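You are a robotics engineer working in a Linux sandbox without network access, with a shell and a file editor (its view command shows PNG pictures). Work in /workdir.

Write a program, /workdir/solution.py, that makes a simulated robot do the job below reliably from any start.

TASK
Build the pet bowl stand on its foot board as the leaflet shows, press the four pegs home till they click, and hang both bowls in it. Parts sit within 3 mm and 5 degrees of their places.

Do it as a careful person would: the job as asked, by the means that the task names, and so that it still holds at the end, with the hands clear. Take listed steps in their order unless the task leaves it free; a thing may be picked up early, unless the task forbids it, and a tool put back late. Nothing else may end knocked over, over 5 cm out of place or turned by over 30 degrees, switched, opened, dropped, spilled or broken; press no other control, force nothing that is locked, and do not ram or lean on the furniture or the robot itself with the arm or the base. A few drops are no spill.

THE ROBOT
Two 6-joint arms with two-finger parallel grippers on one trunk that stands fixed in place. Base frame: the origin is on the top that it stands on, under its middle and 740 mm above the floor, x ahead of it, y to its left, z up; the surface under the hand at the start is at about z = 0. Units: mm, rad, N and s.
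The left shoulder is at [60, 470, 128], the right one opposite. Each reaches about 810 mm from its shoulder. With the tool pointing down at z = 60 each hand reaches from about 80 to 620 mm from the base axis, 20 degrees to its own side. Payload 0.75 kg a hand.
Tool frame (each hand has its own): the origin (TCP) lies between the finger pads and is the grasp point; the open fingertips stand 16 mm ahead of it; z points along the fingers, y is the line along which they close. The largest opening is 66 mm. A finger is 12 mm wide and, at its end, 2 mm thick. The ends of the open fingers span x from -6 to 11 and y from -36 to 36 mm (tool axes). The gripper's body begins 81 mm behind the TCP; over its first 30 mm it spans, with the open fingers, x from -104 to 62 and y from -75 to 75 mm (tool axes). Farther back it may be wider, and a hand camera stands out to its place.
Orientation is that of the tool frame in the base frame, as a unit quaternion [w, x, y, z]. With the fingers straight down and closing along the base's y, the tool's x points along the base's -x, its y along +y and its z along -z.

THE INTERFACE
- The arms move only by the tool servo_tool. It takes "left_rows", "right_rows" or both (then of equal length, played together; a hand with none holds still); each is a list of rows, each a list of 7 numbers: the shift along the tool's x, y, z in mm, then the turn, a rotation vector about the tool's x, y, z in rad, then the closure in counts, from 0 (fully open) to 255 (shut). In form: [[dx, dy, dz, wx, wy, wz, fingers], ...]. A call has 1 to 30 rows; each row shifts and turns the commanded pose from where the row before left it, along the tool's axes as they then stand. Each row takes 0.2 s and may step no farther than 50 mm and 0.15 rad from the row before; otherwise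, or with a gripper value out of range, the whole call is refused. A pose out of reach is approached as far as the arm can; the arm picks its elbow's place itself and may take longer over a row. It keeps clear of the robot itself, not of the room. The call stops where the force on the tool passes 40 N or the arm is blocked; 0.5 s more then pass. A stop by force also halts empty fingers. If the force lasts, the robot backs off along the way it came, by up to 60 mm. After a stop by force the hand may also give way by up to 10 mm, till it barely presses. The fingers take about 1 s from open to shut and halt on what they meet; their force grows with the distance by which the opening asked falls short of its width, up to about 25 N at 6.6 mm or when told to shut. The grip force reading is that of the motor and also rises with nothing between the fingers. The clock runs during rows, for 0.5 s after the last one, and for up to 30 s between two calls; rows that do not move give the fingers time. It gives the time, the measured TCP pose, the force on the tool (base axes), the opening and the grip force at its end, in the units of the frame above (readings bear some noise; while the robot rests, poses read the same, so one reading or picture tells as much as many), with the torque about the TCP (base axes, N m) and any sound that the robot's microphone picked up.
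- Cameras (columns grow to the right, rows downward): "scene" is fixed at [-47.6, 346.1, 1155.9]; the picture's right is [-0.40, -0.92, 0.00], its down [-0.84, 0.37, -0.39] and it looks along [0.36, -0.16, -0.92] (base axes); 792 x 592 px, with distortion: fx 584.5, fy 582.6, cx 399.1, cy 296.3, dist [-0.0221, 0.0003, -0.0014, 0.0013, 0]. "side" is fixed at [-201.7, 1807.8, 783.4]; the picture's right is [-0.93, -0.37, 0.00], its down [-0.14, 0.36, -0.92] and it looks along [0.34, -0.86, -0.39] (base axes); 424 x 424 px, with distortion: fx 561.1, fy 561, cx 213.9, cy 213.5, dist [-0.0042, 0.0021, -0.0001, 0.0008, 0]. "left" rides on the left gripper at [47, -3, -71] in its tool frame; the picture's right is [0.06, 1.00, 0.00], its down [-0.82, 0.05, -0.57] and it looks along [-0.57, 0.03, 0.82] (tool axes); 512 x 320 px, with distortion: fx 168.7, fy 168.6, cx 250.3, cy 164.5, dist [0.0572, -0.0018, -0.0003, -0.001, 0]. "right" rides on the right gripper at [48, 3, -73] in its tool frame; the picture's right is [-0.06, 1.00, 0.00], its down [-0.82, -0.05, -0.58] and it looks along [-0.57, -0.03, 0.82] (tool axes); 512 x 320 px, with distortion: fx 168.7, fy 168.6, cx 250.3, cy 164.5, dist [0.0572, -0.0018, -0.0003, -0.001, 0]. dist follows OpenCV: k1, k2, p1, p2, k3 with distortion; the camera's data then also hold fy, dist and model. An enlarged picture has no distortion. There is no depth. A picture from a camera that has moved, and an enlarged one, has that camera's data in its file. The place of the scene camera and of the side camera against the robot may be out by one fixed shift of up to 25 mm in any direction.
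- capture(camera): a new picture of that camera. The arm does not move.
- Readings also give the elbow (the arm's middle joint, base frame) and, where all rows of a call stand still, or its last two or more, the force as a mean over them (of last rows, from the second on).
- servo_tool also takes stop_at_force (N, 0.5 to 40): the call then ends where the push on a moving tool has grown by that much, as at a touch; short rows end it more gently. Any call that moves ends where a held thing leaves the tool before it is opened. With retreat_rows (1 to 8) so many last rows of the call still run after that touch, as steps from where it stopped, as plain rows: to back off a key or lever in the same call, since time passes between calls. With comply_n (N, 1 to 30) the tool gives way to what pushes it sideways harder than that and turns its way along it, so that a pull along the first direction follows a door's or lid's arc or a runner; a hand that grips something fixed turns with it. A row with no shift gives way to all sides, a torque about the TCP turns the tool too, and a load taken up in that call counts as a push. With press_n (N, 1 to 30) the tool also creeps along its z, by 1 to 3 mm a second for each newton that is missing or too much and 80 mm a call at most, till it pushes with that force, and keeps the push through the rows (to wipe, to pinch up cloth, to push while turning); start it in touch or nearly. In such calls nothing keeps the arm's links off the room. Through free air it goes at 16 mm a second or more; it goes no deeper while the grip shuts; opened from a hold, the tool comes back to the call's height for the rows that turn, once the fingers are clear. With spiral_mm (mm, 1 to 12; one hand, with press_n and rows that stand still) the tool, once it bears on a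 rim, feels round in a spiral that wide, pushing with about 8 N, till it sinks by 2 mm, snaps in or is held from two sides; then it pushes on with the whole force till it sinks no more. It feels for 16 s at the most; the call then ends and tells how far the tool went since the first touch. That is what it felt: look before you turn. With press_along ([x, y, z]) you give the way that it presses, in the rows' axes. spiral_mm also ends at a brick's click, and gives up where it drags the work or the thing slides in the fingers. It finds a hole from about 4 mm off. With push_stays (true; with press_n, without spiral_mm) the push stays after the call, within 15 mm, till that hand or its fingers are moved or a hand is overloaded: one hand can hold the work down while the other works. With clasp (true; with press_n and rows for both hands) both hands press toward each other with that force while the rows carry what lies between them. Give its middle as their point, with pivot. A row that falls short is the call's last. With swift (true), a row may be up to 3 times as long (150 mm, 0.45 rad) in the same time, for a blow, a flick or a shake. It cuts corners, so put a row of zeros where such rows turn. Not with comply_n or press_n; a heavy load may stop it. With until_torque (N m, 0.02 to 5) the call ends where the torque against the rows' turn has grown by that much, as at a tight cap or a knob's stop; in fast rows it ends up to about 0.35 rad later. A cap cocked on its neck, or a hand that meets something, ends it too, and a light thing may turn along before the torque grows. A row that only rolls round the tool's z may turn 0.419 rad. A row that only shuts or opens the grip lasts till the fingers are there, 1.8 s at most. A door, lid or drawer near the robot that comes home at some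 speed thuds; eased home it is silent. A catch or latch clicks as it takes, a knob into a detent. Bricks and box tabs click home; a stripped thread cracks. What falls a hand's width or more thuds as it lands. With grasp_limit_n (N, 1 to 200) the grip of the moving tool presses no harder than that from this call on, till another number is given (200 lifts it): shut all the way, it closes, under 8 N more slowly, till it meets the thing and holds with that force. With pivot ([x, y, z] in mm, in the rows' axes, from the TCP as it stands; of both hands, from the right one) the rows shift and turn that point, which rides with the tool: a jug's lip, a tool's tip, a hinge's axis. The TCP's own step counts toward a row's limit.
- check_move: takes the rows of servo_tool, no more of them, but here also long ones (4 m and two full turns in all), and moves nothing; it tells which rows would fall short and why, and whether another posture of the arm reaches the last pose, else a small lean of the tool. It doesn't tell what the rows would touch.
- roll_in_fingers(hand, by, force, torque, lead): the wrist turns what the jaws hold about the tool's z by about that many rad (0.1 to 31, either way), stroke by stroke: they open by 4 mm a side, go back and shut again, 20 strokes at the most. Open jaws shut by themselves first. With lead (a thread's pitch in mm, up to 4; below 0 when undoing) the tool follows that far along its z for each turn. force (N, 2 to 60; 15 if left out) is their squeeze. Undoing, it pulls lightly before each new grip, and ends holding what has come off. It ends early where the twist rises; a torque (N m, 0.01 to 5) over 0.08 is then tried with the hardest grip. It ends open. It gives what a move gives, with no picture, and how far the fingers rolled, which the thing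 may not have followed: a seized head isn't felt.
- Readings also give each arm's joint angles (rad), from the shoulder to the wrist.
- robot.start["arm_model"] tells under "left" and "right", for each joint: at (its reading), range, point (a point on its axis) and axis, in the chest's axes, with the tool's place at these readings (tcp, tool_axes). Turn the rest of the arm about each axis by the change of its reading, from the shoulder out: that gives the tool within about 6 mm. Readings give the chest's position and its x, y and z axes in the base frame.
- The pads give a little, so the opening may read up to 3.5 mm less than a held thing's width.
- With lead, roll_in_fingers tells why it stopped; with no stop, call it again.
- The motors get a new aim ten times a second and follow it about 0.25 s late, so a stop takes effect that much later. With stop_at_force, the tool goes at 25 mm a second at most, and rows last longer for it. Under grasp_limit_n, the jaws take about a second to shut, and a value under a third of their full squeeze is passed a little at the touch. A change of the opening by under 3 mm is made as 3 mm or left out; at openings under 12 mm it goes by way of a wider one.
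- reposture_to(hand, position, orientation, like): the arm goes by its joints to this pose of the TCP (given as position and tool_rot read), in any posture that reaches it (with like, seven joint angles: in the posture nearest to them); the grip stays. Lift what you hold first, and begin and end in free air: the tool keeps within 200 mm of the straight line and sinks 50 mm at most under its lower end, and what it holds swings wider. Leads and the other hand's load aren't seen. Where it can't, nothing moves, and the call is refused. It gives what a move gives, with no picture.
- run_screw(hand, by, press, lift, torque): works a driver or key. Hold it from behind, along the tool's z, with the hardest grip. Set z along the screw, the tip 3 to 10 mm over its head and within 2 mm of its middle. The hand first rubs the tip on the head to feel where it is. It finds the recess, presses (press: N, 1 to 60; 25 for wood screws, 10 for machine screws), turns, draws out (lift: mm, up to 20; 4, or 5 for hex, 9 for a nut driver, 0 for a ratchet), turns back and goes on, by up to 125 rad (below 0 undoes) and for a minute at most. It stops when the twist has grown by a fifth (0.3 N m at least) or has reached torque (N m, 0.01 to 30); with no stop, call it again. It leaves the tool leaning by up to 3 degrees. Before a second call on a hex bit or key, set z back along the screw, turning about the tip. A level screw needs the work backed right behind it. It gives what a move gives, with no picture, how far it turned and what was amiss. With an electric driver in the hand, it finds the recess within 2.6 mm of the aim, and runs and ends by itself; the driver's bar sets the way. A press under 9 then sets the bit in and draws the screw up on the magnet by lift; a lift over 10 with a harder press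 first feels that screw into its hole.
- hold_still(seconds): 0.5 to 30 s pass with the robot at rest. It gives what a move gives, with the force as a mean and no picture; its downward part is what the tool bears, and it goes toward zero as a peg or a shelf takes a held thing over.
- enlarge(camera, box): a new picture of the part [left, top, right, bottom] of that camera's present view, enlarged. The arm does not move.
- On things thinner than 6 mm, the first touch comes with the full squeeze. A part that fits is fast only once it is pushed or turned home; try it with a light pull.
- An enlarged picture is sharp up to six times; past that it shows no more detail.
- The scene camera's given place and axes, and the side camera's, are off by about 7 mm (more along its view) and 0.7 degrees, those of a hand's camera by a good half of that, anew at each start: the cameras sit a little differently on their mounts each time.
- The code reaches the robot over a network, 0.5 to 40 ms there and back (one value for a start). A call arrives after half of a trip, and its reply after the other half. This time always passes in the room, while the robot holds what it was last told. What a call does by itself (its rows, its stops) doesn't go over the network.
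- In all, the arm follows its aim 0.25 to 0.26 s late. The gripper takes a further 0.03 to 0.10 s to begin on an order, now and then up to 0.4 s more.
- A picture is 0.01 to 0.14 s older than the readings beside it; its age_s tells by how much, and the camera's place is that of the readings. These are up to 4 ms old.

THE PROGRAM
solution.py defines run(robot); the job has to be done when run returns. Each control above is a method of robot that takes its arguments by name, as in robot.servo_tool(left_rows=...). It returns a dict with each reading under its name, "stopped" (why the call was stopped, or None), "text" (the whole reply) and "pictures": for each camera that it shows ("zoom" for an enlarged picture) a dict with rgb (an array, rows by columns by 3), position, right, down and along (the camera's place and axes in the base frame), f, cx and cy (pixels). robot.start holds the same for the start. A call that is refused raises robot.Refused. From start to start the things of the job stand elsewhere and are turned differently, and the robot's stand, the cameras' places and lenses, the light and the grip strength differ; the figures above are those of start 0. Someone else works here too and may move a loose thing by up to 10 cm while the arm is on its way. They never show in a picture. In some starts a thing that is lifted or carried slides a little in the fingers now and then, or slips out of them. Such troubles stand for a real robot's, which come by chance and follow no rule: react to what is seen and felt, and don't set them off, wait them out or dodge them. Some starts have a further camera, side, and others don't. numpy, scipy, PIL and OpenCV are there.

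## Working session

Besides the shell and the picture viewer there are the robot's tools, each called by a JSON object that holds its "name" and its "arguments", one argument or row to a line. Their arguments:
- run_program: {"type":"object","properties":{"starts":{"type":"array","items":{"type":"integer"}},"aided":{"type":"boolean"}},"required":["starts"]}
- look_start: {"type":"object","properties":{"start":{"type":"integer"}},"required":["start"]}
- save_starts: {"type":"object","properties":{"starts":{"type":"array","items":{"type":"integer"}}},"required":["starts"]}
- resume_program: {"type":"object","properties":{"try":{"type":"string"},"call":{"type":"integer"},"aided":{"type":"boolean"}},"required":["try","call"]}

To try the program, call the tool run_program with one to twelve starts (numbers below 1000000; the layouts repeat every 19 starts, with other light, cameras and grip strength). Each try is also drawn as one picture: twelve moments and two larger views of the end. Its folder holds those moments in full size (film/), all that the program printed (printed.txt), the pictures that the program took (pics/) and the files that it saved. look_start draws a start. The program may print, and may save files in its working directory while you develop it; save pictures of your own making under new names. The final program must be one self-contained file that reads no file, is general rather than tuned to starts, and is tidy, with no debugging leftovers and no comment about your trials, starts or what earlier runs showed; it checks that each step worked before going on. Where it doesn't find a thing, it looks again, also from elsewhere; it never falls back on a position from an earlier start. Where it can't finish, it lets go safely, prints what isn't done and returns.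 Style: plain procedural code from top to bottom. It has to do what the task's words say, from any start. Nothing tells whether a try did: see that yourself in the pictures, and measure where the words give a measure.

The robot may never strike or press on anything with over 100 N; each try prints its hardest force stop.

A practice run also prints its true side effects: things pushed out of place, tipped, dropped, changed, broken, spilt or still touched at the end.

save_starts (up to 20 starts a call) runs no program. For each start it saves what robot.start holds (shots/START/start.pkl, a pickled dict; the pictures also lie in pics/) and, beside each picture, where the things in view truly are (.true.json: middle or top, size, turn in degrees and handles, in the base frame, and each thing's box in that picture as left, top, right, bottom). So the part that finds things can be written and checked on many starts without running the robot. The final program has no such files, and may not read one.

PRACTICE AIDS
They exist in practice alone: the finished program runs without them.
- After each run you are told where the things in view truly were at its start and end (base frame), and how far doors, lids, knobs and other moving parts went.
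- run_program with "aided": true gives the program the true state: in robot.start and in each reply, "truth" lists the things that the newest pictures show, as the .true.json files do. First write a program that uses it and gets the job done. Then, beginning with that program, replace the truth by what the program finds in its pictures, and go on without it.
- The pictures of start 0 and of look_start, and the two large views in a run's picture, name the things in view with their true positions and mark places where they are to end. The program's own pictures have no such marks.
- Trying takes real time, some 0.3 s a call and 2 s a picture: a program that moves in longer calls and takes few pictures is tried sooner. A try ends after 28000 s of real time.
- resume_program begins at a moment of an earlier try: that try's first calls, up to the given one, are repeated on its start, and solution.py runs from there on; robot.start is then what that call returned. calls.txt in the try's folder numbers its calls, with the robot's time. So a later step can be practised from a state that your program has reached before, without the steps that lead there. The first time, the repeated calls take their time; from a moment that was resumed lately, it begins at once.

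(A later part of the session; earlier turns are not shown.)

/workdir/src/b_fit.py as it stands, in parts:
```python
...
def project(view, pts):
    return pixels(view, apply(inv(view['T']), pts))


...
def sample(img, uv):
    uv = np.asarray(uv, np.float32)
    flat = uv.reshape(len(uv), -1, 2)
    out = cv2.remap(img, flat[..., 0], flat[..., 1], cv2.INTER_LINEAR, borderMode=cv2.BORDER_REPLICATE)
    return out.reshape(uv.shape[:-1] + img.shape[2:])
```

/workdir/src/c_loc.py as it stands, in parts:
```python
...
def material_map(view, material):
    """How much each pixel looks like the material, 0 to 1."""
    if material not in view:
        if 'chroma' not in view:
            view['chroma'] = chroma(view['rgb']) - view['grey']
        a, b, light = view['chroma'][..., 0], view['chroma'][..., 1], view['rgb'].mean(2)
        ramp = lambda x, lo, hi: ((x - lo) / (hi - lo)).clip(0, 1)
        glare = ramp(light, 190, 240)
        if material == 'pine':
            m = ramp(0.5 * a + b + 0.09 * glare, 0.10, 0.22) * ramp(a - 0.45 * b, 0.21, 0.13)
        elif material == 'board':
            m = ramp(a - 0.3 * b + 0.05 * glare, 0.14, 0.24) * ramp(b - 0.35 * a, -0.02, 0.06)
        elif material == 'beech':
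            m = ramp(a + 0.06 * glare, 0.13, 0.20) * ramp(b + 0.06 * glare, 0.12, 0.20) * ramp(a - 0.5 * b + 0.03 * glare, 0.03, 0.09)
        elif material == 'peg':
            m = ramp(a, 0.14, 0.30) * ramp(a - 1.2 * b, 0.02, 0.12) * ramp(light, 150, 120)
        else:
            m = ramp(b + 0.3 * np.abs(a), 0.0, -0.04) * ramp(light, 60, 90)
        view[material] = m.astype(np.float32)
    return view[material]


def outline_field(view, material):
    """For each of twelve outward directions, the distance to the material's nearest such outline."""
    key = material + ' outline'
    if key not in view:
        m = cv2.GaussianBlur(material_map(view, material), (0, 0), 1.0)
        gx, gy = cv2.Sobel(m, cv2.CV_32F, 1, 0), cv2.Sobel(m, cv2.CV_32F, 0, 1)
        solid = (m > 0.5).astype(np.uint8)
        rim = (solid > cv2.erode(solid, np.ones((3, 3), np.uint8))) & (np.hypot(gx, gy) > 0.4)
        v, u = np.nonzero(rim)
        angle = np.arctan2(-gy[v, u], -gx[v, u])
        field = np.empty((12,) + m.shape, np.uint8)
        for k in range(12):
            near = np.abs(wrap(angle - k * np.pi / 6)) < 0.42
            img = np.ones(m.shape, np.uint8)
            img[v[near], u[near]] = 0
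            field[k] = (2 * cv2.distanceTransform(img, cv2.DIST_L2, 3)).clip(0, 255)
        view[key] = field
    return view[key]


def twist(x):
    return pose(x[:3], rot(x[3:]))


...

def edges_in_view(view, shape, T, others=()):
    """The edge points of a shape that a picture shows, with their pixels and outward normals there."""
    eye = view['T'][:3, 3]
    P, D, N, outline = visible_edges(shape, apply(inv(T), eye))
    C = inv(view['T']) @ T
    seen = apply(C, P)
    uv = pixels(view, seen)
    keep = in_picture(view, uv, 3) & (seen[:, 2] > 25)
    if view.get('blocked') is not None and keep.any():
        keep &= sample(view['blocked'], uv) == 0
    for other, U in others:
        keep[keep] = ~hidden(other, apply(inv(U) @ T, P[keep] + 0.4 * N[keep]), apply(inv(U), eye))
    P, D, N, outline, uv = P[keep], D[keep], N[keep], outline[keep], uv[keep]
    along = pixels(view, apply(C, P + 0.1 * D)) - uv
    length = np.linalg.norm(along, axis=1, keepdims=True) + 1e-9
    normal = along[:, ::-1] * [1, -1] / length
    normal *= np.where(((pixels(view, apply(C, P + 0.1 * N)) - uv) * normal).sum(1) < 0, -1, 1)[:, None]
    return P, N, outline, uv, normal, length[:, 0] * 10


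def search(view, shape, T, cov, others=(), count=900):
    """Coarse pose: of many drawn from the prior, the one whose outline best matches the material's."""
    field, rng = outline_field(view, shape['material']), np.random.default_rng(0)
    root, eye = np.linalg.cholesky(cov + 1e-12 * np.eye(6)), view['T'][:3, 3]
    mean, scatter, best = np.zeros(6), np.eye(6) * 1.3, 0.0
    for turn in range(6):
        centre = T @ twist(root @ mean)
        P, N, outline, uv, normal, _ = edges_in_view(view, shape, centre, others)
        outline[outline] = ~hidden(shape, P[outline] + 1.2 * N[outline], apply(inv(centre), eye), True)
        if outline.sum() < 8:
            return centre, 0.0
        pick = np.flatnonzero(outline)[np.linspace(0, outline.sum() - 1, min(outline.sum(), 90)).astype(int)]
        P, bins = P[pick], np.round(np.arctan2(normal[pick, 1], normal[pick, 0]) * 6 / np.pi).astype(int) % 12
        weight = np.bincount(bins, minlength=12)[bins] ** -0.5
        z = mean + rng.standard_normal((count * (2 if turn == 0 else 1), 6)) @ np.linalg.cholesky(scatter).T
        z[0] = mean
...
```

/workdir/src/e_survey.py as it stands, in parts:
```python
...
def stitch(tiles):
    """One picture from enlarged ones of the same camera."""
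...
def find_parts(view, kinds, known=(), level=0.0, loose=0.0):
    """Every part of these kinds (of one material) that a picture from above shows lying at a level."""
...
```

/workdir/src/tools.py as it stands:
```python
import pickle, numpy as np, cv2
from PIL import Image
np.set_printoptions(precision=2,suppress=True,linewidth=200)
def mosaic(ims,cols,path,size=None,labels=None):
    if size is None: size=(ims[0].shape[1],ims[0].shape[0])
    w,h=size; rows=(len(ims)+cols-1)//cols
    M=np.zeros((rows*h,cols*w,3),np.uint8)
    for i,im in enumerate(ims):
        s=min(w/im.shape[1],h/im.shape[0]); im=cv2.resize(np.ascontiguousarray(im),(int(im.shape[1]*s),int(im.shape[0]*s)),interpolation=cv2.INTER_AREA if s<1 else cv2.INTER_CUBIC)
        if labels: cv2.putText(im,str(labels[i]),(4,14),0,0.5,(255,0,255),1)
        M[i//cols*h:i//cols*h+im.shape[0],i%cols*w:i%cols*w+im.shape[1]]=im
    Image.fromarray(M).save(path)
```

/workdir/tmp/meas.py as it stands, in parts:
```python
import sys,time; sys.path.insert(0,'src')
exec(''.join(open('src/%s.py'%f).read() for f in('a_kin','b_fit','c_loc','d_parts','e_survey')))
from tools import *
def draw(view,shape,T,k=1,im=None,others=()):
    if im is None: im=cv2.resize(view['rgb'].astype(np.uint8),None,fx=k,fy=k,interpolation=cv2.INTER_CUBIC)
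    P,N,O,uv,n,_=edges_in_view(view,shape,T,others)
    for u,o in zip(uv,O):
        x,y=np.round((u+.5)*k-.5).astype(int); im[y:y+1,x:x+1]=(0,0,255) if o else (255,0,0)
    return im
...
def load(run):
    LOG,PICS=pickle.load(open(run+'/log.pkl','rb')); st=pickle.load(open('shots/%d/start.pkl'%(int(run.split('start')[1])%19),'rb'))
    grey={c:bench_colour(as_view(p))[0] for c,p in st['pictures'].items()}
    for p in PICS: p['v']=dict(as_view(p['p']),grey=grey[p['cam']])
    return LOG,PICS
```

```bash
cd /workdir
cat > src/a_kin.py <<'E'
import functools
import itertools

import cv2
import numpy as np
from scipy.spatial.transform import Rotation

# ---------------------------------------------------------------- poses (mm, 4 x 4 matrices)

EX, EY, EZ = np.eye(3)


def unit(v):
    v = np.asarray(v, float)
    return v / np.linalg.norm(v)


def rot(v):
    return cv2.Rodrigues(np.asarray(v, float))[0]


def rotvec(R):
    return Rotation.from_matrix(R[:3, :3]).as_rotvec()


def pose(p=(0, 0, 0), R=None):
    T = np.eye(4)
    T[:3, 3] = p
    if R is not None:
        T[:3, :3] = R
    return T


def turned(axis, degrees):
    return pose(R=rot(axis * np.radians(degrees)))


def facing(p, z, y):
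    """The pose at p with this z axis, and its y axis as near to y as can be."""
    z = unit(z)
    x = unit(np.cross(y, z))
    return pose(p, np.column_stack([x, np.cross(z, x), z]))


def inv(T):
    return pose(-T[:3, :3].T @ T[:3, 3], T[:3, :3].T)


def apply(T, pts):
    return np.asarray(pts, float) @ T[:3, :3].T + T[:3, 3]


def wrap(a):
    return (a + np.pi) % (2 * np.pi) - np.pi


def twist(x):
    return pose(x[:3], rot(x[3:]))


def untwist(T):
    return np.r_[T[:3, 3], rotvec(T)]


def adjoint(T):
    """Carries a small twist from T's frame to the frame that T is given in."""
    (x, y, z), A = T[:3, 3], np.zeros((6, 6))
    A[:3, :3] = A[3:, 3:] = T[:3, :3]
    A[:3, 3:] = np.array([[0, -z, y], [z, 0, -x], [-y, x, 0]]) @ T[:3, :3]
    return A


def blend(A, B, s):
    return pose(A[:3, 3] + s * (B[:3, 3] - A[:3, 3]), A[:3, :3] @ rot(s * rotvec(inv(A) @ B)))


def gap(A, B):
    """Distance (mm) and angle (degrees) between two poses."""
    c = ((A[:3, :3] * B[:3, :3]).sum() - 1) / 2
    return np.linalg.norm(A[:3, 3] - B[:3, 3]), np.degrees(np.arccos(min(max(c, -1), 1)))


def doubt(shift, turn):
    """Covariance of a twist from its spread along (mm) and about (degrees) the three axes."""
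    return np.diag(np.r_[np.ones(3) * shift, np.radians(np.ones(3) * turn)] ** 2 + 1e-12)


def spread(T, shift, turn, frame=None):
    """The same in T's frame, for a spread given in another frame (by default the base's axes at T)."""
    A = adjoint(inv(T) @ (pose(T[:3, 3]) if frame is None else frame))
    return A @ doubt(shift, turn) @ A.T


# ---------------------------------------------------------------- the arms' kinematics

SHOULDER = {'left': np.array([60., 470, 128]), 'right': np.array([60., -470, 128])}
SIDE = {'left': -1, 'right': 1}
OTHER = {'left': 'right', 'right': 'left'}
UPPER, CRANK, FORE, HAND = 305.9, 0.1959, 300.0, 199.7
Q_MIN = np.array([-3.054, -1.815, 0.035, -3.054, -1.833, -3.054])
Q_MAX = np.array([3.054, 1.222, 3.107, 3.054, 2.199, 3.054])


def link_frames(hand, q):
    """Poses of the upper arm, the forearm, the rolled forearm at the wrist, and the tool."""
    s, R1 = SIDE[hand], rot(EZ * SIDE[hand] * q[0])
    upper = pose(SHOULDER[hand], R1 @ rot(EY * (q[1] + CRANK)))
    fore = pose(upper[:3, 3] + upper[:3, 2] * UPPER, R1 @ rot(EY * (q[1] + q[2])))
    wrist = pose(fore[:3, 3] + fore[:3, 2] * FORE, fore[:3, :3] @ rot(EZ * s * q[3]))
    R6 = wrist[:3, :3] @ rot(EY * q[4]) @ rot(EZ * s * q[5])
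    return upper, fore, wrist, pose(wrist[:3, 3] + R6[:, 2] * HAND, R6)


def fk(hand, q):
    return link_frames(hand, q)[3]


def jacobian(hand, q, point=(0, 0, 0)):
    """How a point of the tool shifts and the tool turns with each joint, in the base's axes."""
    (upper, fore, wrist, tool), s = link_frames(hand, q), SIDE[hand]
    points = np.array([T[:3, 3] for T in (upper, upper, fore, wrist, wrist, wrist)])
    axes = np.array([s * EZ, upper[:3, 1], fore[:3, 1], s * fore[:3, 2], wrist[:3, 1], s * tool[:3, 2]])
    return np.vstack([np.cross(axes, apply(tool, point) - points).T, axes.T])


def ik(hand, T, near=None):
    """Joint angles for a tool pose (elbow up), or None if it is too far."""
    s = SIDE[hand]
    w = T[:3, 3] - T[:3, 2] * HAND - SHOULDER[hand]
    r, d = np.hypot(w[0], w[1]), np.linalg.norm(w)
    if d > UPPER + FORE - 0.01 or d < 20:
        return None
    turn = np.arctan2(w[1], w[0])
    bend = np.arccos((d * d - UPPER ** 2 - FORE ** 2) / (2 * UPPER * FORE))
    lean = np.arctan2(r, w[2]) - np.arctan2(FORE * np.sin(bend), UPPER + FORE * np.cos(bend))
    M = (rot(EZ * turn) @ rot(EY * (lean + bend))).T @ T[:3, :3]
    a, b, c = np.arctan2(M[1, 2], M[0, 2]), np.arccos(min(max(M[2, 2], -1), 1)), np.arctan2(M[2, 1], -M[2, 0])
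    q = np.array([s * turn, lean - CRANK, bend + CRANK, s * a, b, s * c])
    if near is not None:
        if near[4] < 0:
            q[3:] = q[3] + np.pi, -b, q[5] + np.pi
        q[[0, 3, 5]] = (near + wrap(q - near))[[0, 3, 5]]
    return q


def read_pose(reply, hand):
    w, x, y, z = reply[hand + '_tool_rot']
    return pose(reply[hand + '_position'], Rotation.from_quat([x, y, z, w]).as_matrix())


def read_joints(reply, hand):
    """The joint angles of a reply, sharpened by the tool's pose, which is given more finely."""
    q = np.delete(np.array(reply[hand + '_joint angles'], float), 2)
    T, read = fk(hand, q), read_pose(reply, hand)
    weight = np.r_[np.full(6, 1 / 3e-4), np.full(3, 1 / 0.05), np.full(3, 1 / 6e-4)]
    miss = np.r_[np.zeros(6), read[:3, 3] - T[:3, 3], rotvec(read @ inv(T))]
    return q + np.linalg.lstsq(np.vstack([np.eye(6), jacobian(hand, q)]) * weight[:, None], miss * weight, rcond=None)[0]
E
cat > src/b_solid.py <<'E'


# ---------------------------------------------------------------- six-sided solids, for clearance and for lines of sight

def solid(low, high, step=12.0):
    """The solid between two level rectangles (x0, x1, y0, y1, z): its planes, skin points and ball."""
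    corners = np.array([[[[r[i], r[2 + j], r[4]] for r in (low, high)] for j in (0, 1)] for i in (0, 1)], float)
    centre, planes = corners.mean((0, 1, 2)), []
    for axis, end in np.ndindex(3, 2):
        face = np.take(corners, end, axis)
        n = unit(np.cross(face[1, 1] - face[0, 0], face[1, 0] - face[0, 1]))
        n *= np.sign(n @ (face[0, 0] - centre))
        planes.append(np.r_[n, -n @ face[0, 0]])
    shares = [np.linspace(0, 1, int(np.linalg.norm(np.diff(corners, axis=k), axis=3).mean() / step) + 2) for k in range(3)]
    grid = np.stack(np.meshgrid(*shares), -1).reshape(-1, 3)
    u, v, w = (np.c_[1 - s, s] for s in grid[(grid % 1 == 0).any(1)].T)
    return dict(planes=np.array(planes), skin=np.einsum('ni,nj,nk,ijkd->nd', u, v, w, corners), centre=centre,
                radius=np.linalg.norm(corners - centre, axis=3).max())


def box(x0, x1, y0, y1, z0, z1, step=12.0):
    return solid((x0, x1, y0, y1, z0), (x0, x1, y0, y1, z1), step)


def walls_of(bodies, grow=0.0):
    """The planes, in the base frame, of a list of (solid, pose)."""
    return np.array([s['planes'] @ inv(T) for s, T in bodies]).reshape(-1, 6, 4) - [0, 0, 0, grow]


def heights(walls, pts):
    return walls[..., :3] @ np.transpose(pts) + walls[..., 3:]


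def clearance(bodies, walls, enough=40.0):
    """The least distance from the bodies to the walls, or enough if it is more than that."""
    centres = [apply(T, s['centre']) for s, T in bodies]
    close = heights(walls, centres).max(1) - [s['radius'] for s, _ in bodies] < enough
    return min([enough] + [heights(walls[near], apply(T, s['skin'])).max(1).min()
                           for (s, T), near in zip(bodies, close.T) if near.any()])


def screened(walls, pts, eye):
    """Which points the walls hide from the eye."""
    if walls is None or not len(walls) or not len(pts):
        return np.zeros(len(pts), bool)
    a, b = heights(walls, pts), heights(walls, [eye])
    t = a / np.where(np.abs(a - b) < 1e-9, 1e-9, a - b)
    enter, leave = np.where(a > 0, t, 0).max(1), np.where(b > 0, t, 1).min(1)
    return ((enter < leave) & ~((a > 0) & (b > 0)).any(1)).any(0)


FINGERS = {s: [solid((a, b, *sorted((s * c, s * d)), z0), (e, f, *sorted((s * g, s * h)), z1), step)
               for a, b, c, d, z0, e, f, g, h, z1, step in ((-10.3, 13.3, 0, 13.4, -10, -0.7, 9.4, 0, 1.5, 16.3, 4.5),
                                                            (-20, 19.5, 2, 25.5, -36, -10.3, 13.3, 0, 13.4, -10, 9),
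                                                            (-26, 29, 4, 28, -52, -20, 19.5, 2, 25.5, -36, 12),
                                                            (-26, 29, 5, 28, -82, -26, 29, 4, 28, -52, 14))] for s in (1, -1)}
PALM = [box(-24, 24, -76, 76, -106, -81, 16), box(-106, -30, -24, 24, -140, -88, 18), box(-36, 30, -34, 34, -225, -106, 22)]
HAND_CAMERA = box(22, 66, -13, 13, -94, -66)
UPPER_ARM, FOREARM = box(-75, 30, -42, 42, -20, 330, 45), box(-32, 32, -34, 34, -25, 290, 32)
PEDESTAL = [box(-65, 65, -65, 65, -128, 35), box(-120, 120, -120, 120, -128, -112), box(-220, -60, -70, 70, -128, -60)]
BENCH_TOP, POST = box(-900, 1500, -1500, 1500, -100, 0, 2000), box(-150, 55, -55, 55, 0, 900, 2000)


def hand_bodies(T, width):
    """The hand's solids with its tool at T: the eight of the fingers first, its camera last."""
    sides = {s: T @ pose(EY * s * width / 2) for s in FINGERS}
    return [(f, sides[s]) for s in FINGERS for f in FINGERS[s]] + [(s, T) for s in PALM + [HAND_CAMERA]]
E
python3 - <<'E'
import re
s=open('/workdir/src/c_loc.py').read()
a=s.index("def twist(x)"); b=s.index("def edges_in_view")
s=s[:a]+s[b:]
s=s.replace("others=()","walls=None").replace(", others)",", walls)")
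a=s.index("    if view.get('blocked')"); b=s.index("    P, D, N, outline, uv = P[keep]")
s=s[:a]+"    keep[keep] = ~screened(walls, apply(T, P[keep] + 0.4 * N[keep]), eye)\n"+s[b:]
s=s.replace("        else:\n            m = ramp(b + 0.3","        elif material == 'finger':\n            m = ramp(light, 115, 90)\n        else:\n            m = ramp(b + 0.3")
s=s.replace("field[k] = (2 * cv2.distanceTransform(img, cv2.DIST_L2, 3)).clip(0, 255)","field[k] = 2 * cv2.distanceTransform(img, cv2.DIST_L2, 3).clip(0, 127)")
open('/workdir/src/c_loc.py','w').write(s)
s=open('/workdir/src/e_survey.py').read()
s=s.replace("others=()","walls=None").replace(", others)",", walls)")
open('/workdir/src/e_survey.py','w').write(s)
s=open('/workdir/tmp/meas.py').read()
s=s.replace("('a_kin','b_fit'","('a_kin','b_solid','b_fit'").replace("others=()","walls=None").replace(",others)",",walls)")
open('/workdir/tmp/meas.py','w').write(s)
E
cat > tmp/t2.py <<'E'
exec(open('tmp/meas.py').read())
LOG,PICS=load('runs/011_start9'); M=pickle.load(open('tmp/mount9.pkl','rb'))
ims=[]
for p in [p for p in PICS if p['tag'] in('g0','g120','g180')]:
    v=p['v']; w=p['now']['left_gripper_width']
    g=np.stack(np.meshgrid(np.arange(512),np.arange(320)),-1).reshape(-1,2).astype(np.float64)
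    K=np.array([[v['f'][0],0,v['c'][0]],[0,v['f'][1],v['c'][1]],[0,0,1]])
    xy=cv2.undistortPoints(g[:,None],K,np.array(v['dist'],float))[:,0]
    P=apply(M,np.c_[xy,np.ones(len(xy))]*300); W=walls_of(hand_bodies(np.eye(4),w)[:-1])
    m=np.concatenate([screened(W,P[i:i+9999],M[:3,3]) for i in range(0,len(P),9999)]).reshape(320,512)
    im=p['p']['rgb'].copy(); im[m,2]=160; ims.append(im)
Image.fromarray(np.hstack(ims)).save('tmp/a.png')
print([len(s['skin']) for s,_ in hand_bodies(np.eye(4),60)])
E
python3 tmp/t2.py
```

```text
[102, 82, 42, 54, 102, 82, 42, 54, 138, 80, 130, 68]
```

View /workdir/tmp/a.png

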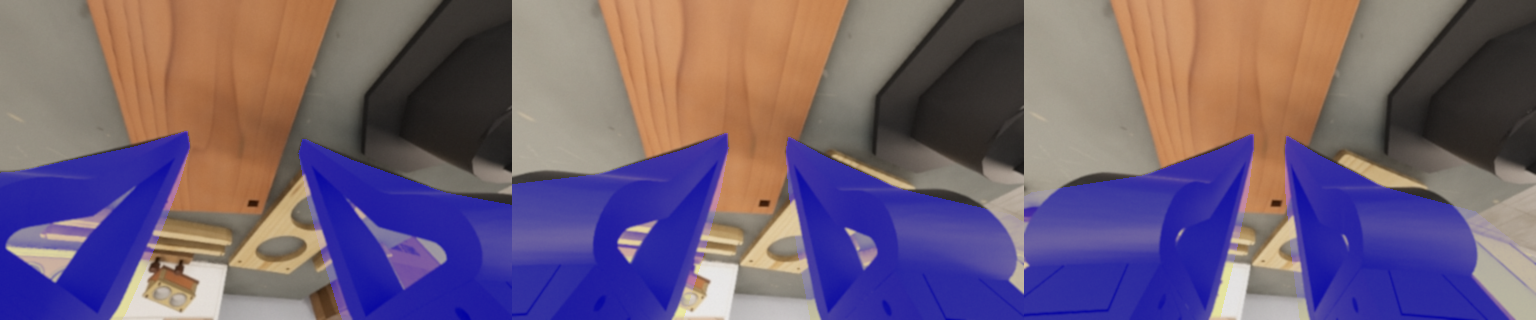

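```bash
cd /workdir && sed -i 's/-26, 29, /-26, 30.5, /g' src/b_solid.py && cat > tmp/t.py <<'E'
exec(open('tmp/meas.py').read())
np.set_printoptions(suppress=True,linewidth=170,precision=2)
def rect(v,T,x0,x1,y0,y1,z,k):
    g=np.stack(np.meshgrid(np.arange(x0,x1,1/k),np.arange(y0,y1,1/k)),-1); return sample(v['rgb'],project(v,apply(T,np.concatenate([g,np.full(g.shape[:2]+(1,),z)],-1)))),g
ims=[];V={}
for s in (2,6,9,13,14):
    LOG,PICS=load('runs/006_start%d'%s)
    v=stitch([p['v'] for p in PICS if p['tag']=='tile'])
    b=find_parts(v,['board'],loose=1)[0]
    T=b['T']; F=pose((*T[:2,3],12),rot(EZ*np.arctan2(T[1,0],T[0,0]))); v['T']=F@inv(T)@v['T']; b['T']=F
    t=find_parts(v,['top'],loose=.02)[0]
    for p,z,R in((t,7,4.75),(b,12,8.5)):
        C=[]
        for x,y in CORNERS:
            im,g=rect(v,p['T'],x-13,x+13,y-13,y+13,z,4); l=im.mean(2); bg=np.median(np.r_[l[0],l[-1]]); m=(l<bg*.72)
            C.append(np.r_[g[m].mean(0)*np.sign([x,y]),np.sqrt(m.sum())/4])
        print(s,p['kind'],np.mean(C,0))
    h=find_parts(v,['holder'],loose=.003)
    if h: ims.append(rect(v,h[0]['T'],-120,120,-35,35,11,3)[0]); print('holder',h[0]['T'][:3,3],h[0]['score'])
    V[s]=v
Image.fromarray(np.vstack(ims).astype(np.uint8)).save('tmp/a.png')
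Image.fromarray(np.hstack([cv2.resize(v['rgb'],(int(v['rgb'].shape[1]*600/v['rgb'].shape[0]),600),interpolation=cv2.INTER_AREA) for s,v in V.items() if s!=9]).astype(np.uint8)).save('tmp/b.png')
E
python3 tmp/t.py
```

```text
2 top [144.64  65.78   8.28]
2 board [146.68  66.1   16.72]
holder [576.05 727.95  10.52] 1.2790177130050973
6 top [144.74  65.94   8.39]
6 board [145.    66.02  16.92]
holder [544.74  91.84  11.94] 1.6337600008872701
9 top [144.58  65.82   8.28]
9 board [144.86  65.94  16.7 ]
holder [511.02 200.91  11.34] 1.2528029320578506
13 top [144.77  65.76   8.41]
13 board [145.03  65.93  16.78]
holder [537.2    1.21  11.01] 1.3880618146525605
14 top [144.73  65.91   8.31]
14 board [144.98  65.94  16.67]
holder [555.28 211.22  11.77] 1.3496873862051615
```

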